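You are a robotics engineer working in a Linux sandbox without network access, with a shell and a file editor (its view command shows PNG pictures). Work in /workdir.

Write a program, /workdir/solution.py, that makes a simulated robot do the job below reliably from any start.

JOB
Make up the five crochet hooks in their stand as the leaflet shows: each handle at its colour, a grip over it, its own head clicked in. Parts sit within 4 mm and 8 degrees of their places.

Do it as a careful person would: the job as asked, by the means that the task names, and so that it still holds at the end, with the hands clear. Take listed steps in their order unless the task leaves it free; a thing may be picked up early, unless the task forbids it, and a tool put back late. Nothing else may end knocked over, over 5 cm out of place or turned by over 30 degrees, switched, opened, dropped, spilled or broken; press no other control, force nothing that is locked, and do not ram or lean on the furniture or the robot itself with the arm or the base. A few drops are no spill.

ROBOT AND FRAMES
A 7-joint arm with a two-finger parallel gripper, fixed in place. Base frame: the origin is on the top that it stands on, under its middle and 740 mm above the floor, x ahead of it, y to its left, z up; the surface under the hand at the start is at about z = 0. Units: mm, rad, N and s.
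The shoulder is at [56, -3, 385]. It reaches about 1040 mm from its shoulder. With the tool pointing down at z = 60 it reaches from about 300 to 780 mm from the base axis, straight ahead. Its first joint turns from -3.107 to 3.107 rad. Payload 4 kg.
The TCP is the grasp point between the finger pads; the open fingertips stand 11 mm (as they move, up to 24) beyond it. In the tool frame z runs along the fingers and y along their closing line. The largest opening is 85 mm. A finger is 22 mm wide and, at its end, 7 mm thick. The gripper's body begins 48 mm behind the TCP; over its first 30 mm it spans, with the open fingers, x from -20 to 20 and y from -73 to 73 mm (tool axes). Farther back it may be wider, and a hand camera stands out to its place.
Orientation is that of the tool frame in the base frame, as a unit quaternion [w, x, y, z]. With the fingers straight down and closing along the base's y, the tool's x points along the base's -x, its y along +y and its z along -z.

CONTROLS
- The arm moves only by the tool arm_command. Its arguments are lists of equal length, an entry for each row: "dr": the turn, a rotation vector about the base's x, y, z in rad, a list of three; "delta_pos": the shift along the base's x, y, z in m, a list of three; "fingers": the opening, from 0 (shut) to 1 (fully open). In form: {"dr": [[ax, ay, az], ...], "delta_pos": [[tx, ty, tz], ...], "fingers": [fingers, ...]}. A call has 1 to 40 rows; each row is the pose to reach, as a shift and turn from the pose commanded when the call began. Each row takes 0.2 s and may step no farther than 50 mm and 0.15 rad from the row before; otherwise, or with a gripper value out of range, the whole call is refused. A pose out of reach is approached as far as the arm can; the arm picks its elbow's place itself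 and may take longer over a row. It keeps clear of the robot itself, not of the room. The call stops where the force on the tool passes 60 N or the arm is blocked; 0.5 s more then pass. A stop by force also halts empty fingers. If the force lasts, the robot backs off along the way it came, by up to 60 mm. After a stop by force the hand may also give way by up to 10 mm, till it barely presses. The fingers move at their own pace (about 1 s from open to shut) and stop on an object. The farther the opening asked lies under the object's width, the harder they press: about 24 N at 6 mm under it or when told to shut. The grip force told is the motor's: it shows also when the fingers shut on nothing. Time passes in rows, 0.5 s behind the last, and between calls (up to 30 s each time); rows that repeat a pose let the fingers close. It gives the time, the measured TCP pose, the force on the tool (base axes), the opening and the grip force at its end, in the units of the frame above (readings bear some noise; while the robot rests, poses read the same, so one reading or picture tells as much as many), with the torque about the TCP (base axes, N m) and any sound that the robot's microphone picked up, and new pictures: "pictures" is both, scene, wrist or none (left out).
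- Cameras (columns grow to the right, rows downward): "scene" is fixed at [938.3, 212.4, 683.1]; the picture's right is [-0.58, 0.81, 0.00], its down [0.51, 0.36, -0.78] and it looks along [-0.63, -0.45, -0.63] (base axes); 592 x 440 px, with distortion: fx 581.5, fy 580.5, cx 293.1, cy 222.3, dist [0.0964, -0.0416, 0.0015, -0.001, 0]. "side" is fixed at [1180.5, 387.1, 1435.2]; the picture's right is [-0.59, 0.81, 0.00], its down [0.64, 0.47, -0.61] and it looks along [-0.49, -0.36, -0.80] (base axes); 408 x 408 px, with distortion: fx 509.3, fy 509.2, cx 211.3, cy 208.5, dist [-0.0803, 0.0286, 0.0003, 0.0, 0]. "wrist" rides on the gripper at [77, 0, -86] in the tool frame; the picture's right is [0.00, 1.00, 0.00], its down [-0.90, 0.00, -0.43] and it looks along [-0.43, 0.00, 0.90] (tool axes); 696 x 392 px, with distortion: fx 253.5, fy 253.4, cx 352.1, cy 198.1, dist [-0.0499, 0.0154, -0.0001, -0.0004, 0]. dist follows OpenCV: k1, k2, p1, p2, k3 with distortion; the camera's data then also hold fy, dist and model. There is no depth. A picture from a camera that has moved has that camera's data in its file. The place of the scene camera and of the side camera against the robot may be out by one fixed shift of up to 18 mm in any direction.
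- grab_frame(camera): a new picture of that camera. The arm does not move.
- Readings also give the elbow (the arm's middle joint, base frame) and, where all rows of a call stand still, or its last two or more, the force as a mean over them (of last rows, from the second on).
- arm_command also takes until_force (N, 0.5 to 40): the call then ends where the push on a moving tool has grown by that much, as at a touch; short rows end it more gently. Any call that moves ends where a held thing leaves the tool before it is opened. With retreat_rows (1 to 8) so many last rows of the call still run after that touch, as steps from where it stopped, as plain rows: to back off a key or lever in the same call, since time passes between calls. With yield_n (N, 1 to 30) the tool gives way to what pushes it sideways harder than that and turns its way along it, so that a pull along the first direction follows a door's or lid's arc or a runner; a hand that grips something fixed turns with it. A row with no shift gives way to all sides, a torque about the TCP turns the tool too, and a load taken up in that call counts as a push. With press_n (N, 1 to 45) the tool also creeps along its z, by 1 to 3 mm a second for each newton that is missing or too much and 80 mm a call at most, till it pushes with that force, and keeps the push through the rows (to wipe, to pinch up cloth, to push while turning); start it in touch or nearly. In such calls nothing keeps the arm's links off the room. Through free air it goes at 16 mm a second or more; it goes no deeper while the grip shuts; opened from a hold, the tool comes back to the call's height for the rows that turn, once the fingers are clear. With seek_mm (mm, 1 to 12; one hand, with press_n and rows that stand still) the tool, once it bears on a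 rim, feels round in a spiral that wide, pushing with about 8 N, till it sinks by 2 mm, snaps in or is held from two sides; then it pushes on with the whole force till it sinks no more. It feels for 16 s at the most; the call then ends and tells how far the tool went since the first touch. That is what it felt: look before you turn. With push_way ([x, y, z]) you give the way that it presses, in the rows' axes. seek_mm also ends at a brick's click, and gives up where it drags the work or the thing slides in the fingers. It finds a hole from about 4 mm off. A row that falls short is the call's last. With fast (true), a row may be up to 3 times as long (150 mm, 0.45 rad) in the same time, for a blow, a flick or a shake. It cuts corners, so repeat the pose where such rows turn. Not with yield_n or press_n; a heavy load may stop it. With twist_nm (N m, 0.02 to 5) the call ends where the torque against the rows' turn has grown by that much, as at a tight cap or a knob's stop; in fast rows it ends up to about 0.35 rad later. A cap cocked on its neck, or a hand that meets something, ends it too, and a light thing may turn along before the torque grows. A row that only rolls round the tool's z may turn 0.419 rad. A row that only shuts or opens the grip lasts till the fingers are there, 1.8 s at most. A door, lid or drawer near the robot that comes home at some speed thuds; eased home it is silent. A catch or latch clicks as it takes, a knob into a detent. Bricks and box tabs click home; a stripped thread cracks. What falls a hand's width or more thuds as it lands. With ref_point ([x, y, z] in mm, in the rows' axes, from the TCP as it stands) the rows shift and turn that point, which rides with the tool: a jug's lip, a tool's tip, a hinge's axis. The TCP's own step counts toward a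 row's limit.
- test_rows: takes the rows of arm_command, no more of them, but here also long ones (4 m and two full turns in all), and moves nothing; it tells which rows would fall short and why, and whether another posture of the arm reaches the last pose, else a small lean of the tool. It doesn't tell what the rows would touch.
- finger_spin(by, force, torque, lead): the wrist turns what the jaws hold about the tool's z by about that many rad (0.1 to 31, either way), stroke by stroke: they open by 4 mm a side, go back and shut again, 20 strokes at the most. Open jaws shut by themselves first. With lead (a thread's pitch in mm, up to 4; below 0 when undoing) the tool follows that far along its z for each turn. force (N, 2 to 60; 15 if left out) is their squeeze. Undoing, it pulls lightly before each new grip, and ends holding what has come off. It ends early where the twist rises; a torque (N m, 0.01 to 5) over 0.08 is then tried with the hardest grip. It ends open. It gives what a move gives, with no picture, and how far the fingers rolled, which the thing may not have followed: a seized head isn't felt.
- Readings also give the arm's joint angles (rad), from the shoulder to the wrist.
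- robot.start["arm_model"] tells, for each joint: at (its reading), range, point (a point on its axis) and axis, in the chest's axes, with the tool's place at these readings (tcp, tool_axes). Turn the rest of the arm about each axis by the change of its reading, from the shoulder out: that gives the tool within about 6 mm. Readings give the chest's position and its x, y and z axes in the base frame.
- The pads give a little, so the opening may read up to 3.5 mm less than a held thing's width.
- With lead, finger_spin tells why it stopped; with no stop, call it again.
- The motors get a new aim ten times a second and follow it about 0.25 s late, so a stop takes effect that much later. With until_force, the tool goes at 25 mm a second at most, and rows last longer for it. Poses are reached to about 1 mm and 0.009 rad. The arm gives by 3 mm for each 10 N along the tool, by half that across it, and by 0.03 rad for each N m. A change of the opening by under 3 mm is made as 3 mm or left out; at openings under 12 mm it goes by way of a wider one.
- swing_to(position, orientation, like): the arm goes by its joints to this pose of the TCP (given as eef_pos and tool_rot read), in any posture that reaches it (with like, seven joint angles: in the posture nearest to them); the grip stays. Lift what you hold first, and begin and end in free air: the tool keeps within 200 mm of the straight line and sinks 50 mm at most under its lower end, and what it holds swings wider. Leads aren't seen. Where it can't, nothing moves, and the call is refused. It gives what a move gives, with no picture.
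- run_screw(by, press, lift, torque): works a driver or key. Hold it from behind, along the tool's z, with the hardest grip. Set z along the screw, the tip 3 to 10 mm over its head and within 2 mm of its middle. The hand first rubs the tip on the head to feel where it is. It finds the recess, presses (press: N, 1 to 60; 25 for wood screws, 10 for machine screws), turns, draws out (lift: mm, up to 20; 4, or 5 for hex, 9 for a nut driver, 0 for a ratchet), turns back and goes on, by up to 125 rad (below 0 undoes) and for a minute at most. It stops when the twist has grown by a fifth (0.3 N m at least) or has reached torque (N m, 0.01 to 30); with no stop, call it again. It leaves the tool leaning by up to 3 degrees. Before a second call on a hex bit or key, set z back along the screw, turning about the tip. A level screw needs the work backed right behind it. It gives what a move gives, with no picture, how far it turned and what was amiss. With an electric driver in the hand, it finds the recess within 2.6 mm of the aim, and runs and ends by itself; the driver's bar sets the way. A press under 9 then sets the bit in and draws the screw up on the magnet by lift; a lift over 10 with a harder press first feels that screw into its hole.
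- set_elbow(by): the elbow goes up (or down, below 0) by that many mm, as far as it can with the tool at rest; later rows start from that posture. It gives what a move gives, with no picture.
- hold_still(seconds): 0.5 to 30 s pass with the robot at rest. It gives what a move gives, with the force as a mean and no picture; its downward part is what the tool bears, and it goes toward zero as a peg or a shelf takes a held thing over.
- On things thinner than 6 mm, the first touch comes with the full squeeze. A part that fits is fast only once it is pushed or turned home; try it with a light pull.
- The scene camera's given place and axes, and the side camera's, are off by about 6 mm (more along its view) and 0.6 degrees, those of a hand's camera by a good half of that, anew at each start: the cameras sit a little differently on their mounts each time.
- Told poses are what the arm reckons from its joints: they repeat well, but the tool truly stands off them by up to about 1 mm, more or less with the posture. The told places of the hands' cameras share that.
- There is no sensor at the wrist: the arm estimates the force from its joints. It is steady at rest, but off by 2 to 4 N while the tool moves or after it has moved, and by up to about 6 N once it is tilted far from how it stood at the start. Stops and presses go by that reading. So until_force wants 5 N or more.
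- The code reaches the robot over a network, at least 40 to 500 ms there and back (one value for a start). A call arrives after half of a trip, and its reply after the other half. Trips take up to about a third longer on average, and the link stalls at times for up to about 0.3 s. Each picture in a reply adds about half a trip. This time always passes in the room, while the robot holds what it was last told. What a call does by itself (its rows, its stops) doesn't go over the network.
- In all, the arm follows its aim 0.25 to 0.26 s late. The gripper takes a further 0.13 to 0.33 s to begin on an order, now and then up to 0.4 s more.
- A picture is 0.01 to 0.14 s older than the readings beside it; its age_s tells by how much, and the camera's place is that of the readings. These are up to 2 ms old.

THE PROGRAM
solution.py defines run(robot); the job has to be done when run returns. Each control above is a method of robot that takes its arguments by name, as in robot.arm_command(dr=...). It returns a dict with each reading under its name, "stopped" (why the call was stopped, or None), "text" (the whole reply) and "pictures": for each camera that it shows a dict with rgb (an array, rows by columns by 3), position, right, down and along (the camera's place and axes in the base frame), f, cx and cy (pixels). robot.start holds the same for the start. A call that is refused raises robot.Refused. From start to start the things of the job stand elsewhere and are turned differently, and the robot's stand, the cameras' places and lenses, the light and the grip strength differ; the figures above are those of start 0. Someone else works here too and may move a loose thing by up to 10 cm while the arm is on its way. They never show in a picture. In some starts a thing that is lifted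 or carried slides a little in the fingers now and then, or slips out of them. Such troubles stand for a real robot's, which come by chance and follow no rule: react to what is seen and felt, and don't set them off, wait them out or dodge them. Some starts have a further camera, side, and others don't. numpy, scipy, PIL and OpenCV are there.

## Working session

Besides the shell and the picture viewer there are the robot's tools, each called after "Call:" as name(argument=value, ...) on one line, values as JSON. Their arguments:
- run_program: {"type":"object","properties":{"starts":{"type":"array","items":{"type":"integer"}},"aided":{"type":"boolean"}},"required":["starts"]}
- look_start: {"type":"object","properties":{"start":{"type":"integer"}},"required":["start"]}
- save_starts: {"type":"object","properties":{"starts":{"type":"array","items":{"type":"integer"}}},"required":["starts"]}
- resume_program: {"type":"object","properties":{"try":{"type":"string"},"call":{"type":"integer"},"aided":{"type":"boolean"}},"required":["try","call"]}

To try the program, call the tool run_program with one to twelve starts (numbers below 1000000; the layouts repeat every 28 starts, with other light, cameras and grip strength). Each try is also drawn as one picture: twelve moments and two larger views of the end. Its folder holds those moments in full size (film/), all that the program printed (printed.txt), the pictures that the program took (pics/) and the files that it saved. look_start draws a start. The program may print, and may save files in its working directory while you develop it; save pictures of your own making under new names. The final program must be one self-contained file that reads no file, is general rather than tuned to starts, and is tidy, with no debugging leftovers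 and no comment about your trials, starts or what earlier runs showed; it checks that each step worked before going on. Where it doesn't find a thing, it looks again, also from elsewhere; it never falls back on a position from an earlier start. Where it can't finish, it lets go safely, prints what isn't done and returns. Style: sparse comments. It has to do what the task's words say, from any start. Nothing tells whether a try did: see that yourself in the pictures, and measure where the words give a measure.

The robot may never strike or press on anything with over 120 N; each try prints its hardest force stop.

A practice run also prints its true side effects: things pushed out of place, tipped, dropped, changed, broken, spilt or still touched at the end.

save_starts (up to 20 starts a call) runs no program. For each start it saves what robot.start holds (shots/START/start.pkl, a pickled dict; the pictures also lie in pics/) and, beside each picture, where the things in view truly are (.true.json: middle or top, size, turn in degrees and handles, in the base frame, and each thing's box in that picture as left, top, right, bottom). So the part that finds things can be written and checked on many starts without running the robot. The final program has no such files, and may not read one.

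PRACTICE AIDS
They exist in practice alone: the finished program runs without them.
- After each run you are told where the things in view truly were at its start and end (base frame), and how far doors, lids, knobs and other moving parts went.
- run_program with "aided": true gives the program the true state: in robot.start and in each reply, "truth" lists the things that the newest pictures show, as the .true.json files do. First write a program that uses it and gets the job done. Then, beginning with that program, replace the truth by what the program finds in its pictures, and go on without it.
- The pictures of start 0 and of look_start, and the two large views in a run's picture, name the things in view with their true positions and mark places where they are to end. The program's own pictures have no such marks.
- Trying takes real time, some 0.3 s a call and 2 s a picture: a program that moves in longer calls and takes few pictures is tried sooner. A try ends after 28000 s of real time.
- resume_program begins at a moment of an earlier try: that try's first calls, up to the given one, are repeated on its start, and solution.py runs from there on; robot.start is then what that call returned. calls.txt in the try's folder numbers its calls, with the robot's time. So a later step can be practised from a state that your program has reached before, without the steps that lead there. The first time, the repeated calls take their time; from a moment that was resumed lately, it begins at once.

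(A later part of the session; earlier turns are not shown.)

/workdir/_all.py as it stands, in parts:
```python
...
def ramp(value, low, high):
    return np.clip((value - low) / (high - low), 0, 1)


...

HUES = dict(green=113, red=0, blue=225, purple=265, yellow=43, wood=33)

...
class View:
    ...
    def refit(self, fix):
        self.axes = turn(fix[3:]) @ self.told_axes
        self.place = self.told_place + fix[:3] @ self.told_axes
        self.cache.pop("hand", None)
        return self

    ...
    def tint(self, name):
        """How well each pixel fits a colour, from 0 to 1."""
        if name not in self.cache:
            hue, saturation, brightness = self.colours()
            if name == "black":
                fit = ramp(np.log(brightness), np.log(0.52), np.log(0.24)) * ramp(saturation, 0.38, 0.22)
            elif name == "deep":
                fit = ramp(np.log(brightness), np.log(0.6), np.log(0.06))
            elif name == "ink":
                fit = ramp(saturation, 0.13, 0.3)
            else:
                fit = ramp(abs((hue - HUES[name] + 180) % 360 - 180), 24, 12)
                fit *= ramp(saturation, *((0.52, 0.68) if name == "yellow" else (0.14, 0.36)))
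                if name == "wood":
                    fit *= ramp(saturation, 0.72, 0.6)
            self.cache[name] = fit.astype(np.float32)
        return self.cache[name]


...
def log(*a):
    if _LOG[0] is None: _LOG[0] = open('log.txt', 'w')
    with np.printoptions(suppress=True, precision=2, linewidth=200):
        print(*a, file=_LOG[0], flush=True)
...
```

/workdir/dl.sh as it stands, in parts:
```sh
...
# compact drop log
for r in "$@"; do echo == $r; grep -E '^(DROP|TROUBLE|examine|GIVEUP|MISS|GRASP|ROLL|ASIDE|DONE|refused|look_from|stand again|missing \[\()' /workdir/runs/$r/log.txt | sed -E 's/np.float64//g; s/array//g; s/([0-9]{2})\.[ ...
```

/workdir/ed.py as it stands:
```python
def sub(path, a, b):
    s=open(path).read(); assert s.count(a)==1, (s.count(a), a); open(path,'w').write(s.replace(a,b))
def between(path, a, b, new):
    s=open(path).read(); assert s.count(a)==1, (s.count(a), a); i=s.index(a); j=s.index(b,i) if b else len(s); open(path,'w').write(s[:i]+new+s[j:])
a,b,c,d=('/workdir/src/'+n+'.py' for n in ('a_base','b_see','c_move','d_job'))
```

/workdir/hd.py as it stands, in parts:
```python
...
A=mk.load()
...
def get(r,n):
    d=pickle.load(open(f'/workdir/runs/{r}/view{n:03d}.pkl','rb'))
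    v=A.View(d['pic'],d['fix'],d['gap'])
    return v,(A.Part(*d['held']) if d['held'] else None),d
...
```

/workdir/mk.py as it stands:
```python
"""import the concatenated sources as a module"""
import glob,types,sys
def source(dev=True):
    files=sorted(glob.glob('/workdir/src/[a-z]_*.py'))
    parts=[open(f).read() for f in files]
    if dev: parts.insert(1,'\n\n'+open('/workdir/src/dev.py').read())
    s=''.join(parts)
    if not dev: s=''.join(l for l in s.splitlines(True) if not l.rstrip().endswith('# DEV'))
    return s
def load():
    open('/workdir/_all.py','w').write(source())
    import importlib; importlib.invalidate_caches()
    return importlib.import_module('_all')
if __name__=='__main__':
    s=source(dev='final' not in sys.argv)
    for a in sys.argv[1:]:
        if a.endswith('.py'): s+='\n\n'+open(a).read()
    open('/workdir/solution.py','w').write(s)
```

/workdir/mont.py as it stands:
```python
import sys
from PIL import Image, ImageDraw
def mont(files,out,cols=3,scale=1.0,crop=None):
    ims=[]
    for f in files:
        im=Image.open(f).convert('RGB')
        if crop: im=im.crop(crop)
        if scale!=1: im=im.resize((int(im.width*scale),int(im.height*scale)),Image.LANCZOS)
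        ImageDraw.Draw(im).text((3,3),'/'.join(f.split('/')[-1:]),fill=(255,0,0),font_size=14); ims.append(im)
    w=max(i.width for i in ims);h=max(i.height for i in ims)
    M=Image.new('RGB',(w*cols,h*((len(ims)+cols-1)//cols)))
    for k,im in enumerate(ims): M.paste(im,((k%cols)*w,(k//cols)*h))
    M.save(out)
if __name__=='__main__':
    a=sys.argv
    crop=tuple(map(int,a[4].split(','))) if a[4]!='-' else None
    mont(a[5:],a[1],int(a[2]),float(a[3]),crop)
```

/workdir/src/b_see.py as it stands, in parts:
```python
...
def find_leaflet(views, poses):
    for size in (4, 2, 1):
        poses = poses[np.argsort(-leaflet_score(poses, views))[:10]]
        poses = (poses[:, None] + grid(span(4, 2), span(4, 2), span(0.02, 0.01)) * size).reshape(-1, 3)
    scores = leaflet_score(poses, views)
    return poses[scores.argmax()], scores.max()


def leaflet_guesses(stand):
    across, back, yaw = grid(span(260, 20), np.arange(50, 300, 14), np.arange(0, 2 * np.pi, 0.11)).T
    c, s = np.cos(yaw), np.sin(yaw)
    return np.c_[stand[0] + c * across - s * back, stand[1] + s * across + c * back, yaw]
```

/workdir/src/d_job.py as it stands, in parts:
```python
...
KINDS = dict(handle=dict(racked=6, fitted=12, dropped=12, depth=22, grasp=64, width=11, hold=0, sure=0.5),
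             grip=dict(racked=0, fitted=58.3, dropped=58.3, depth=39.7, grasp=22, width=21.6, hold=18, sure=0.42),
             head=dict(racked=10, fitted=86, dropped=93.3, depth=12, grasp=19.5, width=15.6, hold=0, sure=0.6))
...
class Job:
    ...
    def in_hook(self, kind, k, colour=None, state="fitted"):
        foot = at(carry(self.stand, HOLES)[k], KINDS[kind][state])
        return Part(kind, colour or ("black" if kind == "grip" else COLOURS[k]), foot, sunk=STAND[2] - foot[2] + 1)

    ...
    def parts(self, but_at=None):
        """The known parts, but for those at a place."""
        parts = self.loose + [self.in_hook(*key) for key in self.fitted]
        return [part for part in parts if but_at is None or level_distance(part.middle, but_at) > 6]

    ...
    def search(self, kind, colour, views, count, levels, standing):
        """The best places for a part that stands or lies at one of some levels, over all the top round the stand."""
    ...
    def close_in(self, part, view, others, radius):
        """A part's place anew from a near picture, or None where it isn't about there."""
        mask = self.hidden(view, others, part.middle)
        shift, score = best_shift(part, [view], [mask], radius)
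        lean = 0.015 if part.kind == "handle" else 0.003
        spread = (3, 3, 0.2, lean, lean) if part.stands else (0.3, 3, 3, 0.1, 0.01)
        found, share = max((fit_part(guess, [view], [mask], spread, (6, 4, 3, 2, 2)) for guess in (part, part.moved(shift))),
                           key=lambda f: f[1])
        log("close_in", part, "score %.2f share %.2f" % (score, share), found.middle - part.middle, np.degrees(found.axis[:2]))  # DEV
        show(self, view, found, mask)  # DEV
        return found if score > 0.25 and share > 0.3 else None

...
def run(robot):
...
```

```bash
cd /workdir; f(){ sed -E 's/ q \[.*//; s/np.float64//g; s/ +/ /g' | cut -c1-220; }; grep -B12 'not in the hand' runs/022_start44/log.txt | f;  for s in 44 47 48; do echo == $s; grep -E '^(TROUBLE|search grip|GRASP a grip)' runs/022_start$s/log.txt | f; done; grep -E 'close_in' runs/022*/log.txt | grep -E 'score 0\.[0-5]|share 0\.[0-4]' | f
```

```text
close_in a grip score 0.94 share 0.95 [ 0.1 -0.19 -0.01] [ 0.22 -0.02]
 . 490.5 move [ 138.1 -265.5 79.4] {'until_force': 12} -> [137.3, -265.3, 79.7] F [0.4, -0.6, -0.6] gap 38.1 
VIEW 68
close_in a grip score 0.89 share 0.93 [-0.2 0.3 0.07] [ 0.2 -0.04]
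 . 493.2 move [ 137.9 -265.2 39.4] {'until_force': 12} -> [137.8, -265.3, 39.6] F [2.0, 0.1, 0.7] gap 38.1 
 . 494.5 move [ 137.9 -265.2 39.4] -> [137.8, -265.3, 39.7] F [1.9, -0.4, 0.8] gap 19.7 
 . 495.8 move [ 137.9 -265.2 39.4] -> [137.8, -265.3, 39.7] F [1.9, -0.4, 0.8] gap 19.7 
closed 19.7 5.2
 . 497.2 move [ 137.9 -265.2 64.4] -> [137.7, -265.4, 64.2] F [1.9, -1.2, -0.3] gap 19.7 
 . 498.5 move [ 137.9 -265.2 159.4] -> [138.1, -265.3, 159.9] F [1.3, -2.6, 0.9] gap 19.7 
 . 500.8 swing [ 470.6 -292. 181.4] [-0.54 0.89 -0. 1.26 0.13 1.28 0.36] -> [291.1, -325.5, 165.7] the held thing left the tool; the commanded pose is now the measured one F [-0.5, -1.2, -0.7] gap 18.0 {'heard': 'thud'}
 . 502.7 swing [ 470.6 -292. 181.4] [-0.54 0.89 -0. 1.26 0.13 1.28 0.36] -> [471.6, -291.7, 181.1] F [1.1, -0.6, -0.5] gap 18.0 
TROUBLE a grip is not in the hand
== 44
search grip black [0] True [(0.84, [137.0, -260.0, 19.0]), (0.83, [162.0, -383.0, 19.0]), (0.87, [248.0, -280.0, 19.0]), (0.84, [689.0, -217.0, 20.0]), (0.84, [726.0, -313.0, 20.0])]
GRASP a grip [ 689.1 -216.88 19.5 ] cost 0.05 tilt -0 opening 38
GRASP a grip [ 726.46 -313.38 19.5 ] cost 0.33 tilt 6 opening 38
GRASP a grip [ 161.55 -383.1 19.5 ] cost 0.52 tilt -6 opening 38
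GRASP a grip [ 248.22 -280.36 19.5 ] cost 0.65 tilt -12 opening 38
TROUBLE a grip is no longer where it was
search grip black [0] True [(0.83, [137.0, -260.0, 19.0]), (0.85, [248.0, -346.0, 19.0])]
GRASP a grip [ 247.99 -345.89 19.5 ] cost 0.59 tilt -6 opening 38
GRASP a grip [ 136.55 -259.81 19.5 ] cost 1.08 tilt -18 opening 38
TROUBLE a grip is not in the hand
search grip black [0] True [(0.82, [239.0, -314.0, 19.0]), (0.36, [637.0, -1.0, 20.0])]
GRASP a grip [ 239.13 -313.82 19.5 ] cost 0.74 tilt -12 opening 38
== 47
search grip black [0] True [(0.88, [-69.0, -352.0, 19.0]), (0.86, [25.0, -315.0, 20.0]), (0.88, [2.0, -359.0, 19.0]), (0.85, [327.0, -685.0, 20.0]), (0.86, [330.0, -584.0, 20.0])]
GRASP a grip [ 329.97 -583.7 19.5 ] cost 0.10 tilt -0 opening 38
GRASP a grip [ 326.95 -684.56 19.5 ] cost 0.38 tilt 6 opening 38
TROUBLE a grip is no longer where it was
search grip black [0] True [(0.86, [-69.0, -352.0, 20.0]), (0.83, [2.0, -358.0, 20.0]), (0.81, [25.0, -315.0, 20.0]), (0.8, [377.0, -689.0, 19.0]), (0.32, [433.0, -242.0, 20.0])]
GRASP a grip [ 376.94 -688.77 19.5 ] cost 0.73 tilt 12 opening 38
GRASP a grip [ 2.5 -358.48 19.5 ] cost 0.72 tilt -12 opening 38
GRASP a grip [ -68.77 -351.79 19.5 ] cost 0.76 tilt -12 opening 38
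GRASP a grip [ 25.46 -315.42 19.5 ] cost 0.81 tilt -12 opening 38
== 48
search grip black [0] True [(0.95, [-22.0, -361.0, 20.0]), (0.94, [14.0, -289.0, 20.0]), (0.89, [66.0, -308.0, 20.0]), (0.88, [422.0, -663.0, 20.0]), (0.88, [362.0, -582.0, 19.0]), (0.22, [365.0, -93.0, 20.0])]
GRASP a grip [ 362.08 -582.14 19.5 ] cost 0.08 tilt -0 opening 38
GRASP a grip [ -21.95 -361.43 19.5 ] cost 0.69 tilt -12 opening 38
GRASP a grip [ 422.4 -662.83 19.5 ] cost 0.74 tilt 12 opening 38
GRASP a grip [ 65.96 -307.99 19.5 ] cost 1.16 tilt -18 opening 38
GRASP a grip [ 14.09 -288.61 19.5 ] cost 1.04 tilt -18 opening 38
TROUBLE a grip is no longer where it was
search grip black [0] True [(0.93, [-37.0, -239.0, 20.0])]
GRASP a grip [ -36.75 -238.72 19.5 ] cost 1.19 tilt -18 opening 38
runs/022_start42/log.txt:close_in the yellow handle score 0.90 share 0.45 [0.36 0.62 0. ] [-0.62 -0.21]
runs/022_start43/log.txt:close_in the purple handle score 0.64 share 0.47 [-0.06 -0.35 -0. ] [ 0.08 -0.05]
runs/022_start43/log.txt:close_in the green handle score 0.69 share 0.37 [ 0.35 -1.07 -0.01] [ 0.03 -0.22]
runs/022_start43/log.txt:close_in the green handle score 0.67 share 0.42 [-0.26 -0.64 -0. ] [ 0.22 -0.03]
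runs/022_start44/log.txt:close_in a grip score 0.00 share 0.00 [0. 0. 0.] [0.16 0.08]
runs/022_start44/log.txt:close_in the purple handle score 0.66 share 0.44 [-1.45 0.88 -0.01] [ 0.1 -0.36]
runs/022_start45/log.txt:close_in a grip score 0.84 share 0.44 [ 0.49 -1.14 0. ] [-0.02 -0.01]
runs/022_start46/log.txt:close_in the purple handle score 0.31 share 0.30 [-0.38 0.41 0.01] [-0.05 -0.27]
runs/022_start46/log.txt:close_in a grip score 0.56 share 1.00 [0.35 0.12 0. ] [0.2 0.23]
runs/022_start46/log.txt:close_in a grip score 0.31 share 0.87 [ 0.17 -0.14 0.01] [0.18 0.24]
runs/022_start47/log.txt:close_in the purple handle score 0.52 share 0.35 [0.11 0.9 0. ] [ 0.04 -0.17]
runs/022_start47/log.txt:close_in a grip score 0.00 share 0.00 [0. 0. 0.] [-0.03 0.23]
runs/022_start48/log.txt:close_in a grip score 0.00 share 0.00 [0. 0. 0.] [ 0.29 -0.18]
runs/022_start50/log.txt:close_in the green handle score 0.59 share 0.34 [0.04 1.16 0.01] [-0.03 -0. ]
runs/022_start51/log.txt:close_in the purple handle score 0.74 share 0.43 [-0.62 0.14 -0. ] [0.08 0.11]
runs/022_start52/log.txt:close_in the purple handle score 0.66 share 0.35 [-0.97 1.21 0.01] [0.18 0.16]
runs/022_start52/log.txt:close_in a grip score 0.68 share 0.43 [-2.27 3.25 -0. ] [-0.01 -0.01]
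runs/022_start53/log.txt:close_in the green handle score 0.48 share 0.44 [-0.85 0.41 -0.01] [-0.19 -0.22]
runs/022_start53/log.txt:close_in the purple handle score 0.44 share 0.61 [-0.57 0.01 -0. ] [0.23 0.24]
runs/022_start53/log.txt:close_in the green handle score 0.42 share 0.35 [-0.52 -0.04 -0. ] [-0.15 0.05]
```

```bash
cd /workdir; cat > low.py <<'EOF'
import sys,glob,re,subprocess
out=[]
for r in sorted(sum((glob.glob('/workdir/runs/'+g) for g in sys.argv[1:]),[])):
    v=0
    for l in open(r+'/log.txt'):
        if l.startswith('VIEW'): v=int(l.split()[1])
        m=re.search(r'^close_in.*score (\S+) share (\S+)',l)
        if m and float(m[1])>0.05 and (float(m[1])<0.57 or float(m[2])<0.44):
            f=sorted(glob.glob(f'{r}/show*_v{v:03d}.jpg'))[0]; out.append((min(float(m[1])/0.25,float(m[2])/0.3),f,m[1],m[2]))
out=sorted(out)[:12]
for o in out: print(o[1].split('runs/')[1],o[2:])
subprocess.run(['python3','mont.py','v/m.png','4','0.8','-']+[o[1] for o in out])
EOF
python3 low.py '022*'
```

```text
022_start46/show003_v014.jpg ('0.31', '0.30')
022_start50/show006_v019.jpg ('0.59', '0.34')
022_start47/show003_v014.jpg ('0.52', '0.35')
022_start52/show030_v056.jpg ('0.66', '0.35')
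022_start53/show026_v050.jpg ('0.42', '0.35')
022_start43/show015_v034.jpg ('0.69', '0.37')
022_start46/show021_v042.jpg ('0.31', '0.87')
022_start43/show026_v050.jpg ('0.67', '0.42')
022_start51/show030_v056.jpg ('0.74', '0.43')
022_start52/show058_v088.jpg ('0.68', '0.43')
022_start53/show009_v024.jpg ('0.48', '0.44')
022_start53/show022_v044.jpg ('0.44', '0.61')
```

View /workdir/v/m.png

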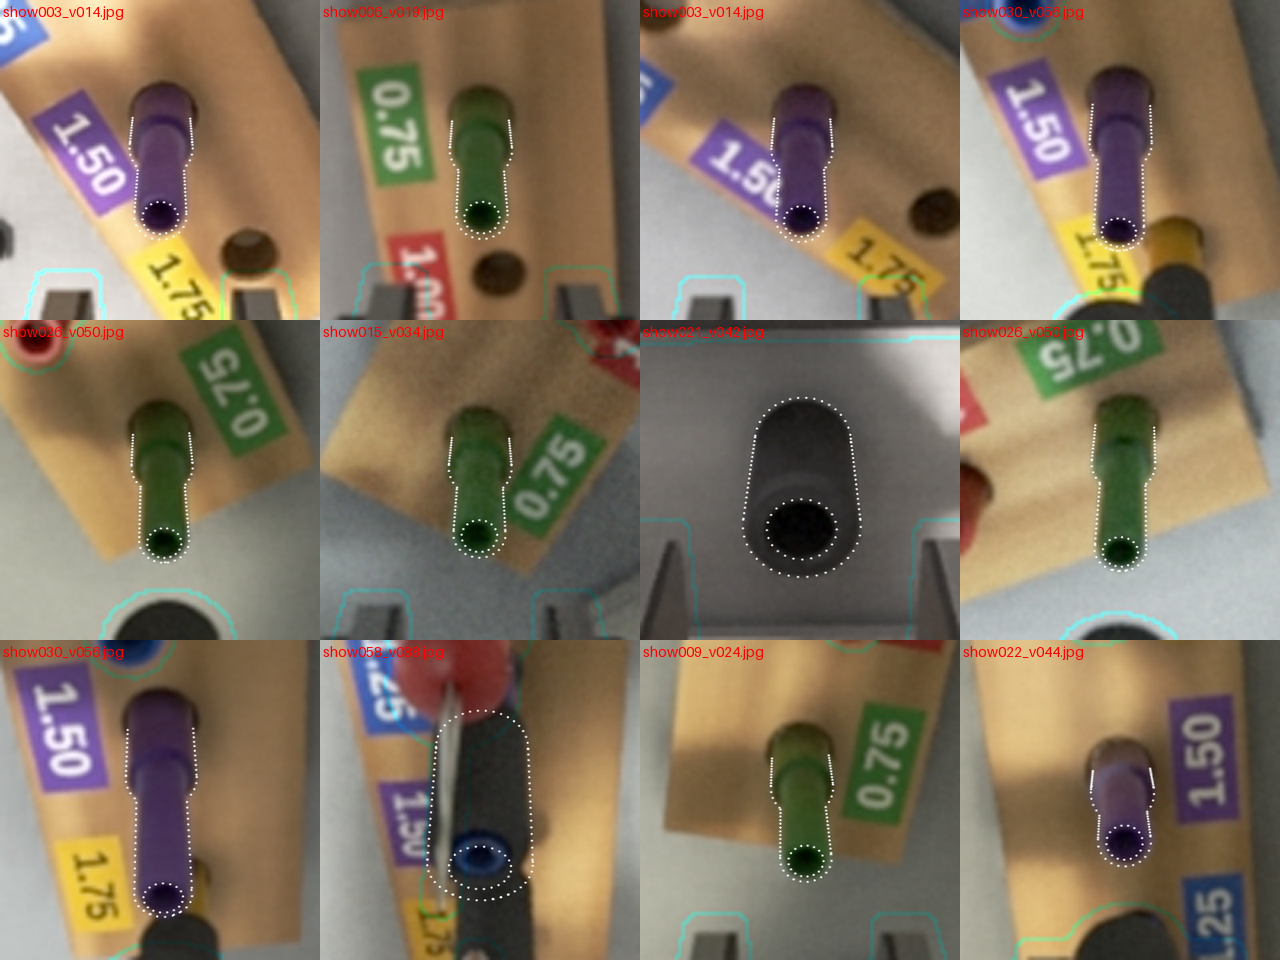

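```bash
cd /workdir; cat > t15.py <<'EOF'
"""re-run close_in on fitted handles, and the stock search, from saved views"""
import sys,glob,re,numpy as np,pickle
from hd import A,get
LL=[]; A.log=lambda *a:LL.append(a); A.show=lambda *a:None
R={}; S={}
for r in sorted(sum((glob.glob('/workdir/runs/'+g) for g in sys.argv[1:]),[])):
    r=r.split('/')[-1]; v=0; first=None
    for l in open(f'/workdir/runs/{r}/log.txt'):
        if l.startswith('VIEW'): v=int(l.split()[1])
        if l.startswith('calibrated'): first=v
        m=re.match(r'FITTED handle (\d)',l)
        if m:
            view,_,d=get(r,v); j=A.Job.__new__(A.Job); j.stand,j.leaflet,j.racks,j.fitted,j.loose,j.held=d['stand'],None,{},d['fitted'],[],None
            p=j.in_hook('handle',int(m[1])); f=j.close_in(p,view,j.parts(p.foot),3)
            R.setdefault(p.colour,[]).append([*map(float,re.findall(r'\d\.\d+',LL[-1][2])),np.linalg.norm(LL[-1][3])])
    d=get(r,first+1)[2]; views=[get(r,n)[0].refit(d['fix']) for n in range(1,first+1)]
    j=A.Job.__new__(A.Job); j.stand,j.leaflet,j.racks,j.fitted,j.loose,j.held=d['stand'],None,{},set(),[],None
    j.leaflet=A.find_leaflet(views,A.leaflet_guesses(j.stand))[0]
    for kind in ('handle','head'):
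        for c in ('green','purple'):
            f=j.search(kind,c,views,1,[A.KINDS[kind]['racked']],True)+[(0,0)]; S.setdefault((kind,c),[]).append([f[0][0],f[1][0]])
for c in R: print(c,np.min(R[c],0)[:2],np.median(R[c],0).round(2),np.max(R[c],0)[2].round(1))
for c in S: print(c,np.min(S[c],0)[0].round(2),np.median(S[c],0).round(2),np.max(S[c],0)[1].round(2))
EOF
time python3 t15.py '022*'
cat > /tmp/e1.py <<'EOF'
from ed import *
sub(a,'HUES = dict(green=113, red=0, blue=225, purple=265, yellow=43, wood=33)','HUES = dict(green=(82, 125), red=(-12, 12), blue=(213, 237), purple=(253, 300), yellow=(31, 55), wood=(21, 45))')
sub(a,'''fit = ramp(abs((hue - HUES[name] + 180) % 360 - 180), 24, 12)''','''low, high = HUES[name]
                fit = ramp(abs((hue - (low + high) / 2 + 180) % 360 - 180) - (high - low) / 2, 12, 0)''')
sub(d,"return found if score > 0.25 and share > 0.3 else None","return found if min(score, share) > 0.15 and score * share > 0.1 else None")
EOF
python3 /tmp/e1.py; python3 t15.py '022*'
```

```text
blue [0.82 0.64] [0.95 0.79 0.65] 1.4
yellow [0.83 0.59] [0.94 0.79 0.58] 1.1
green [0.48 0.34] [0.76 0.56 0.62] 1.2
purple [0.31 0.32] [0.7  0.6  0.78] 1.4
red [0.86 0.62] [0.96 0.75 0.59] 1.1
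('handle', 'green') 0.66 [0.76 0.  ] 0.24
('handle', 'purple') 0.7 [0.75 0.1 ] 0.16
('head', 'green') 0.73 [0.84 0.39] 0.47
('head', 'purple') 0.72 [0.83 0.4 ] 0.46
blue [0.82 0.64] [0.95 0.79 0.65] 1.4
yellow [0.83 0.59] [0.94 0.79 0.58] 1.1
green [0.9  0.51] [0.96 0.72 0.44] 1.2
purple [0.77 0.62] [0.93 0.72 0.65] 1.1
red [0.86 0.62] [0.96 0.75 0.59] 1.1
('handle', 'green') 0.66 [0.76 0.  ] 0.24
('handle', 'purple') 0.71 [0.75 0.1 ] 0.16
('head', 'green') 0.74 [0.84 0.38] 0.45
('head', 'purple') 0.72 [0.83 0.4 ] 0.46
real	1m27.703s
user	1m10.896s
sys	0m19.898s
```

```bash
cd /workdir; python3 mk.py
```

```text
(no output)
```

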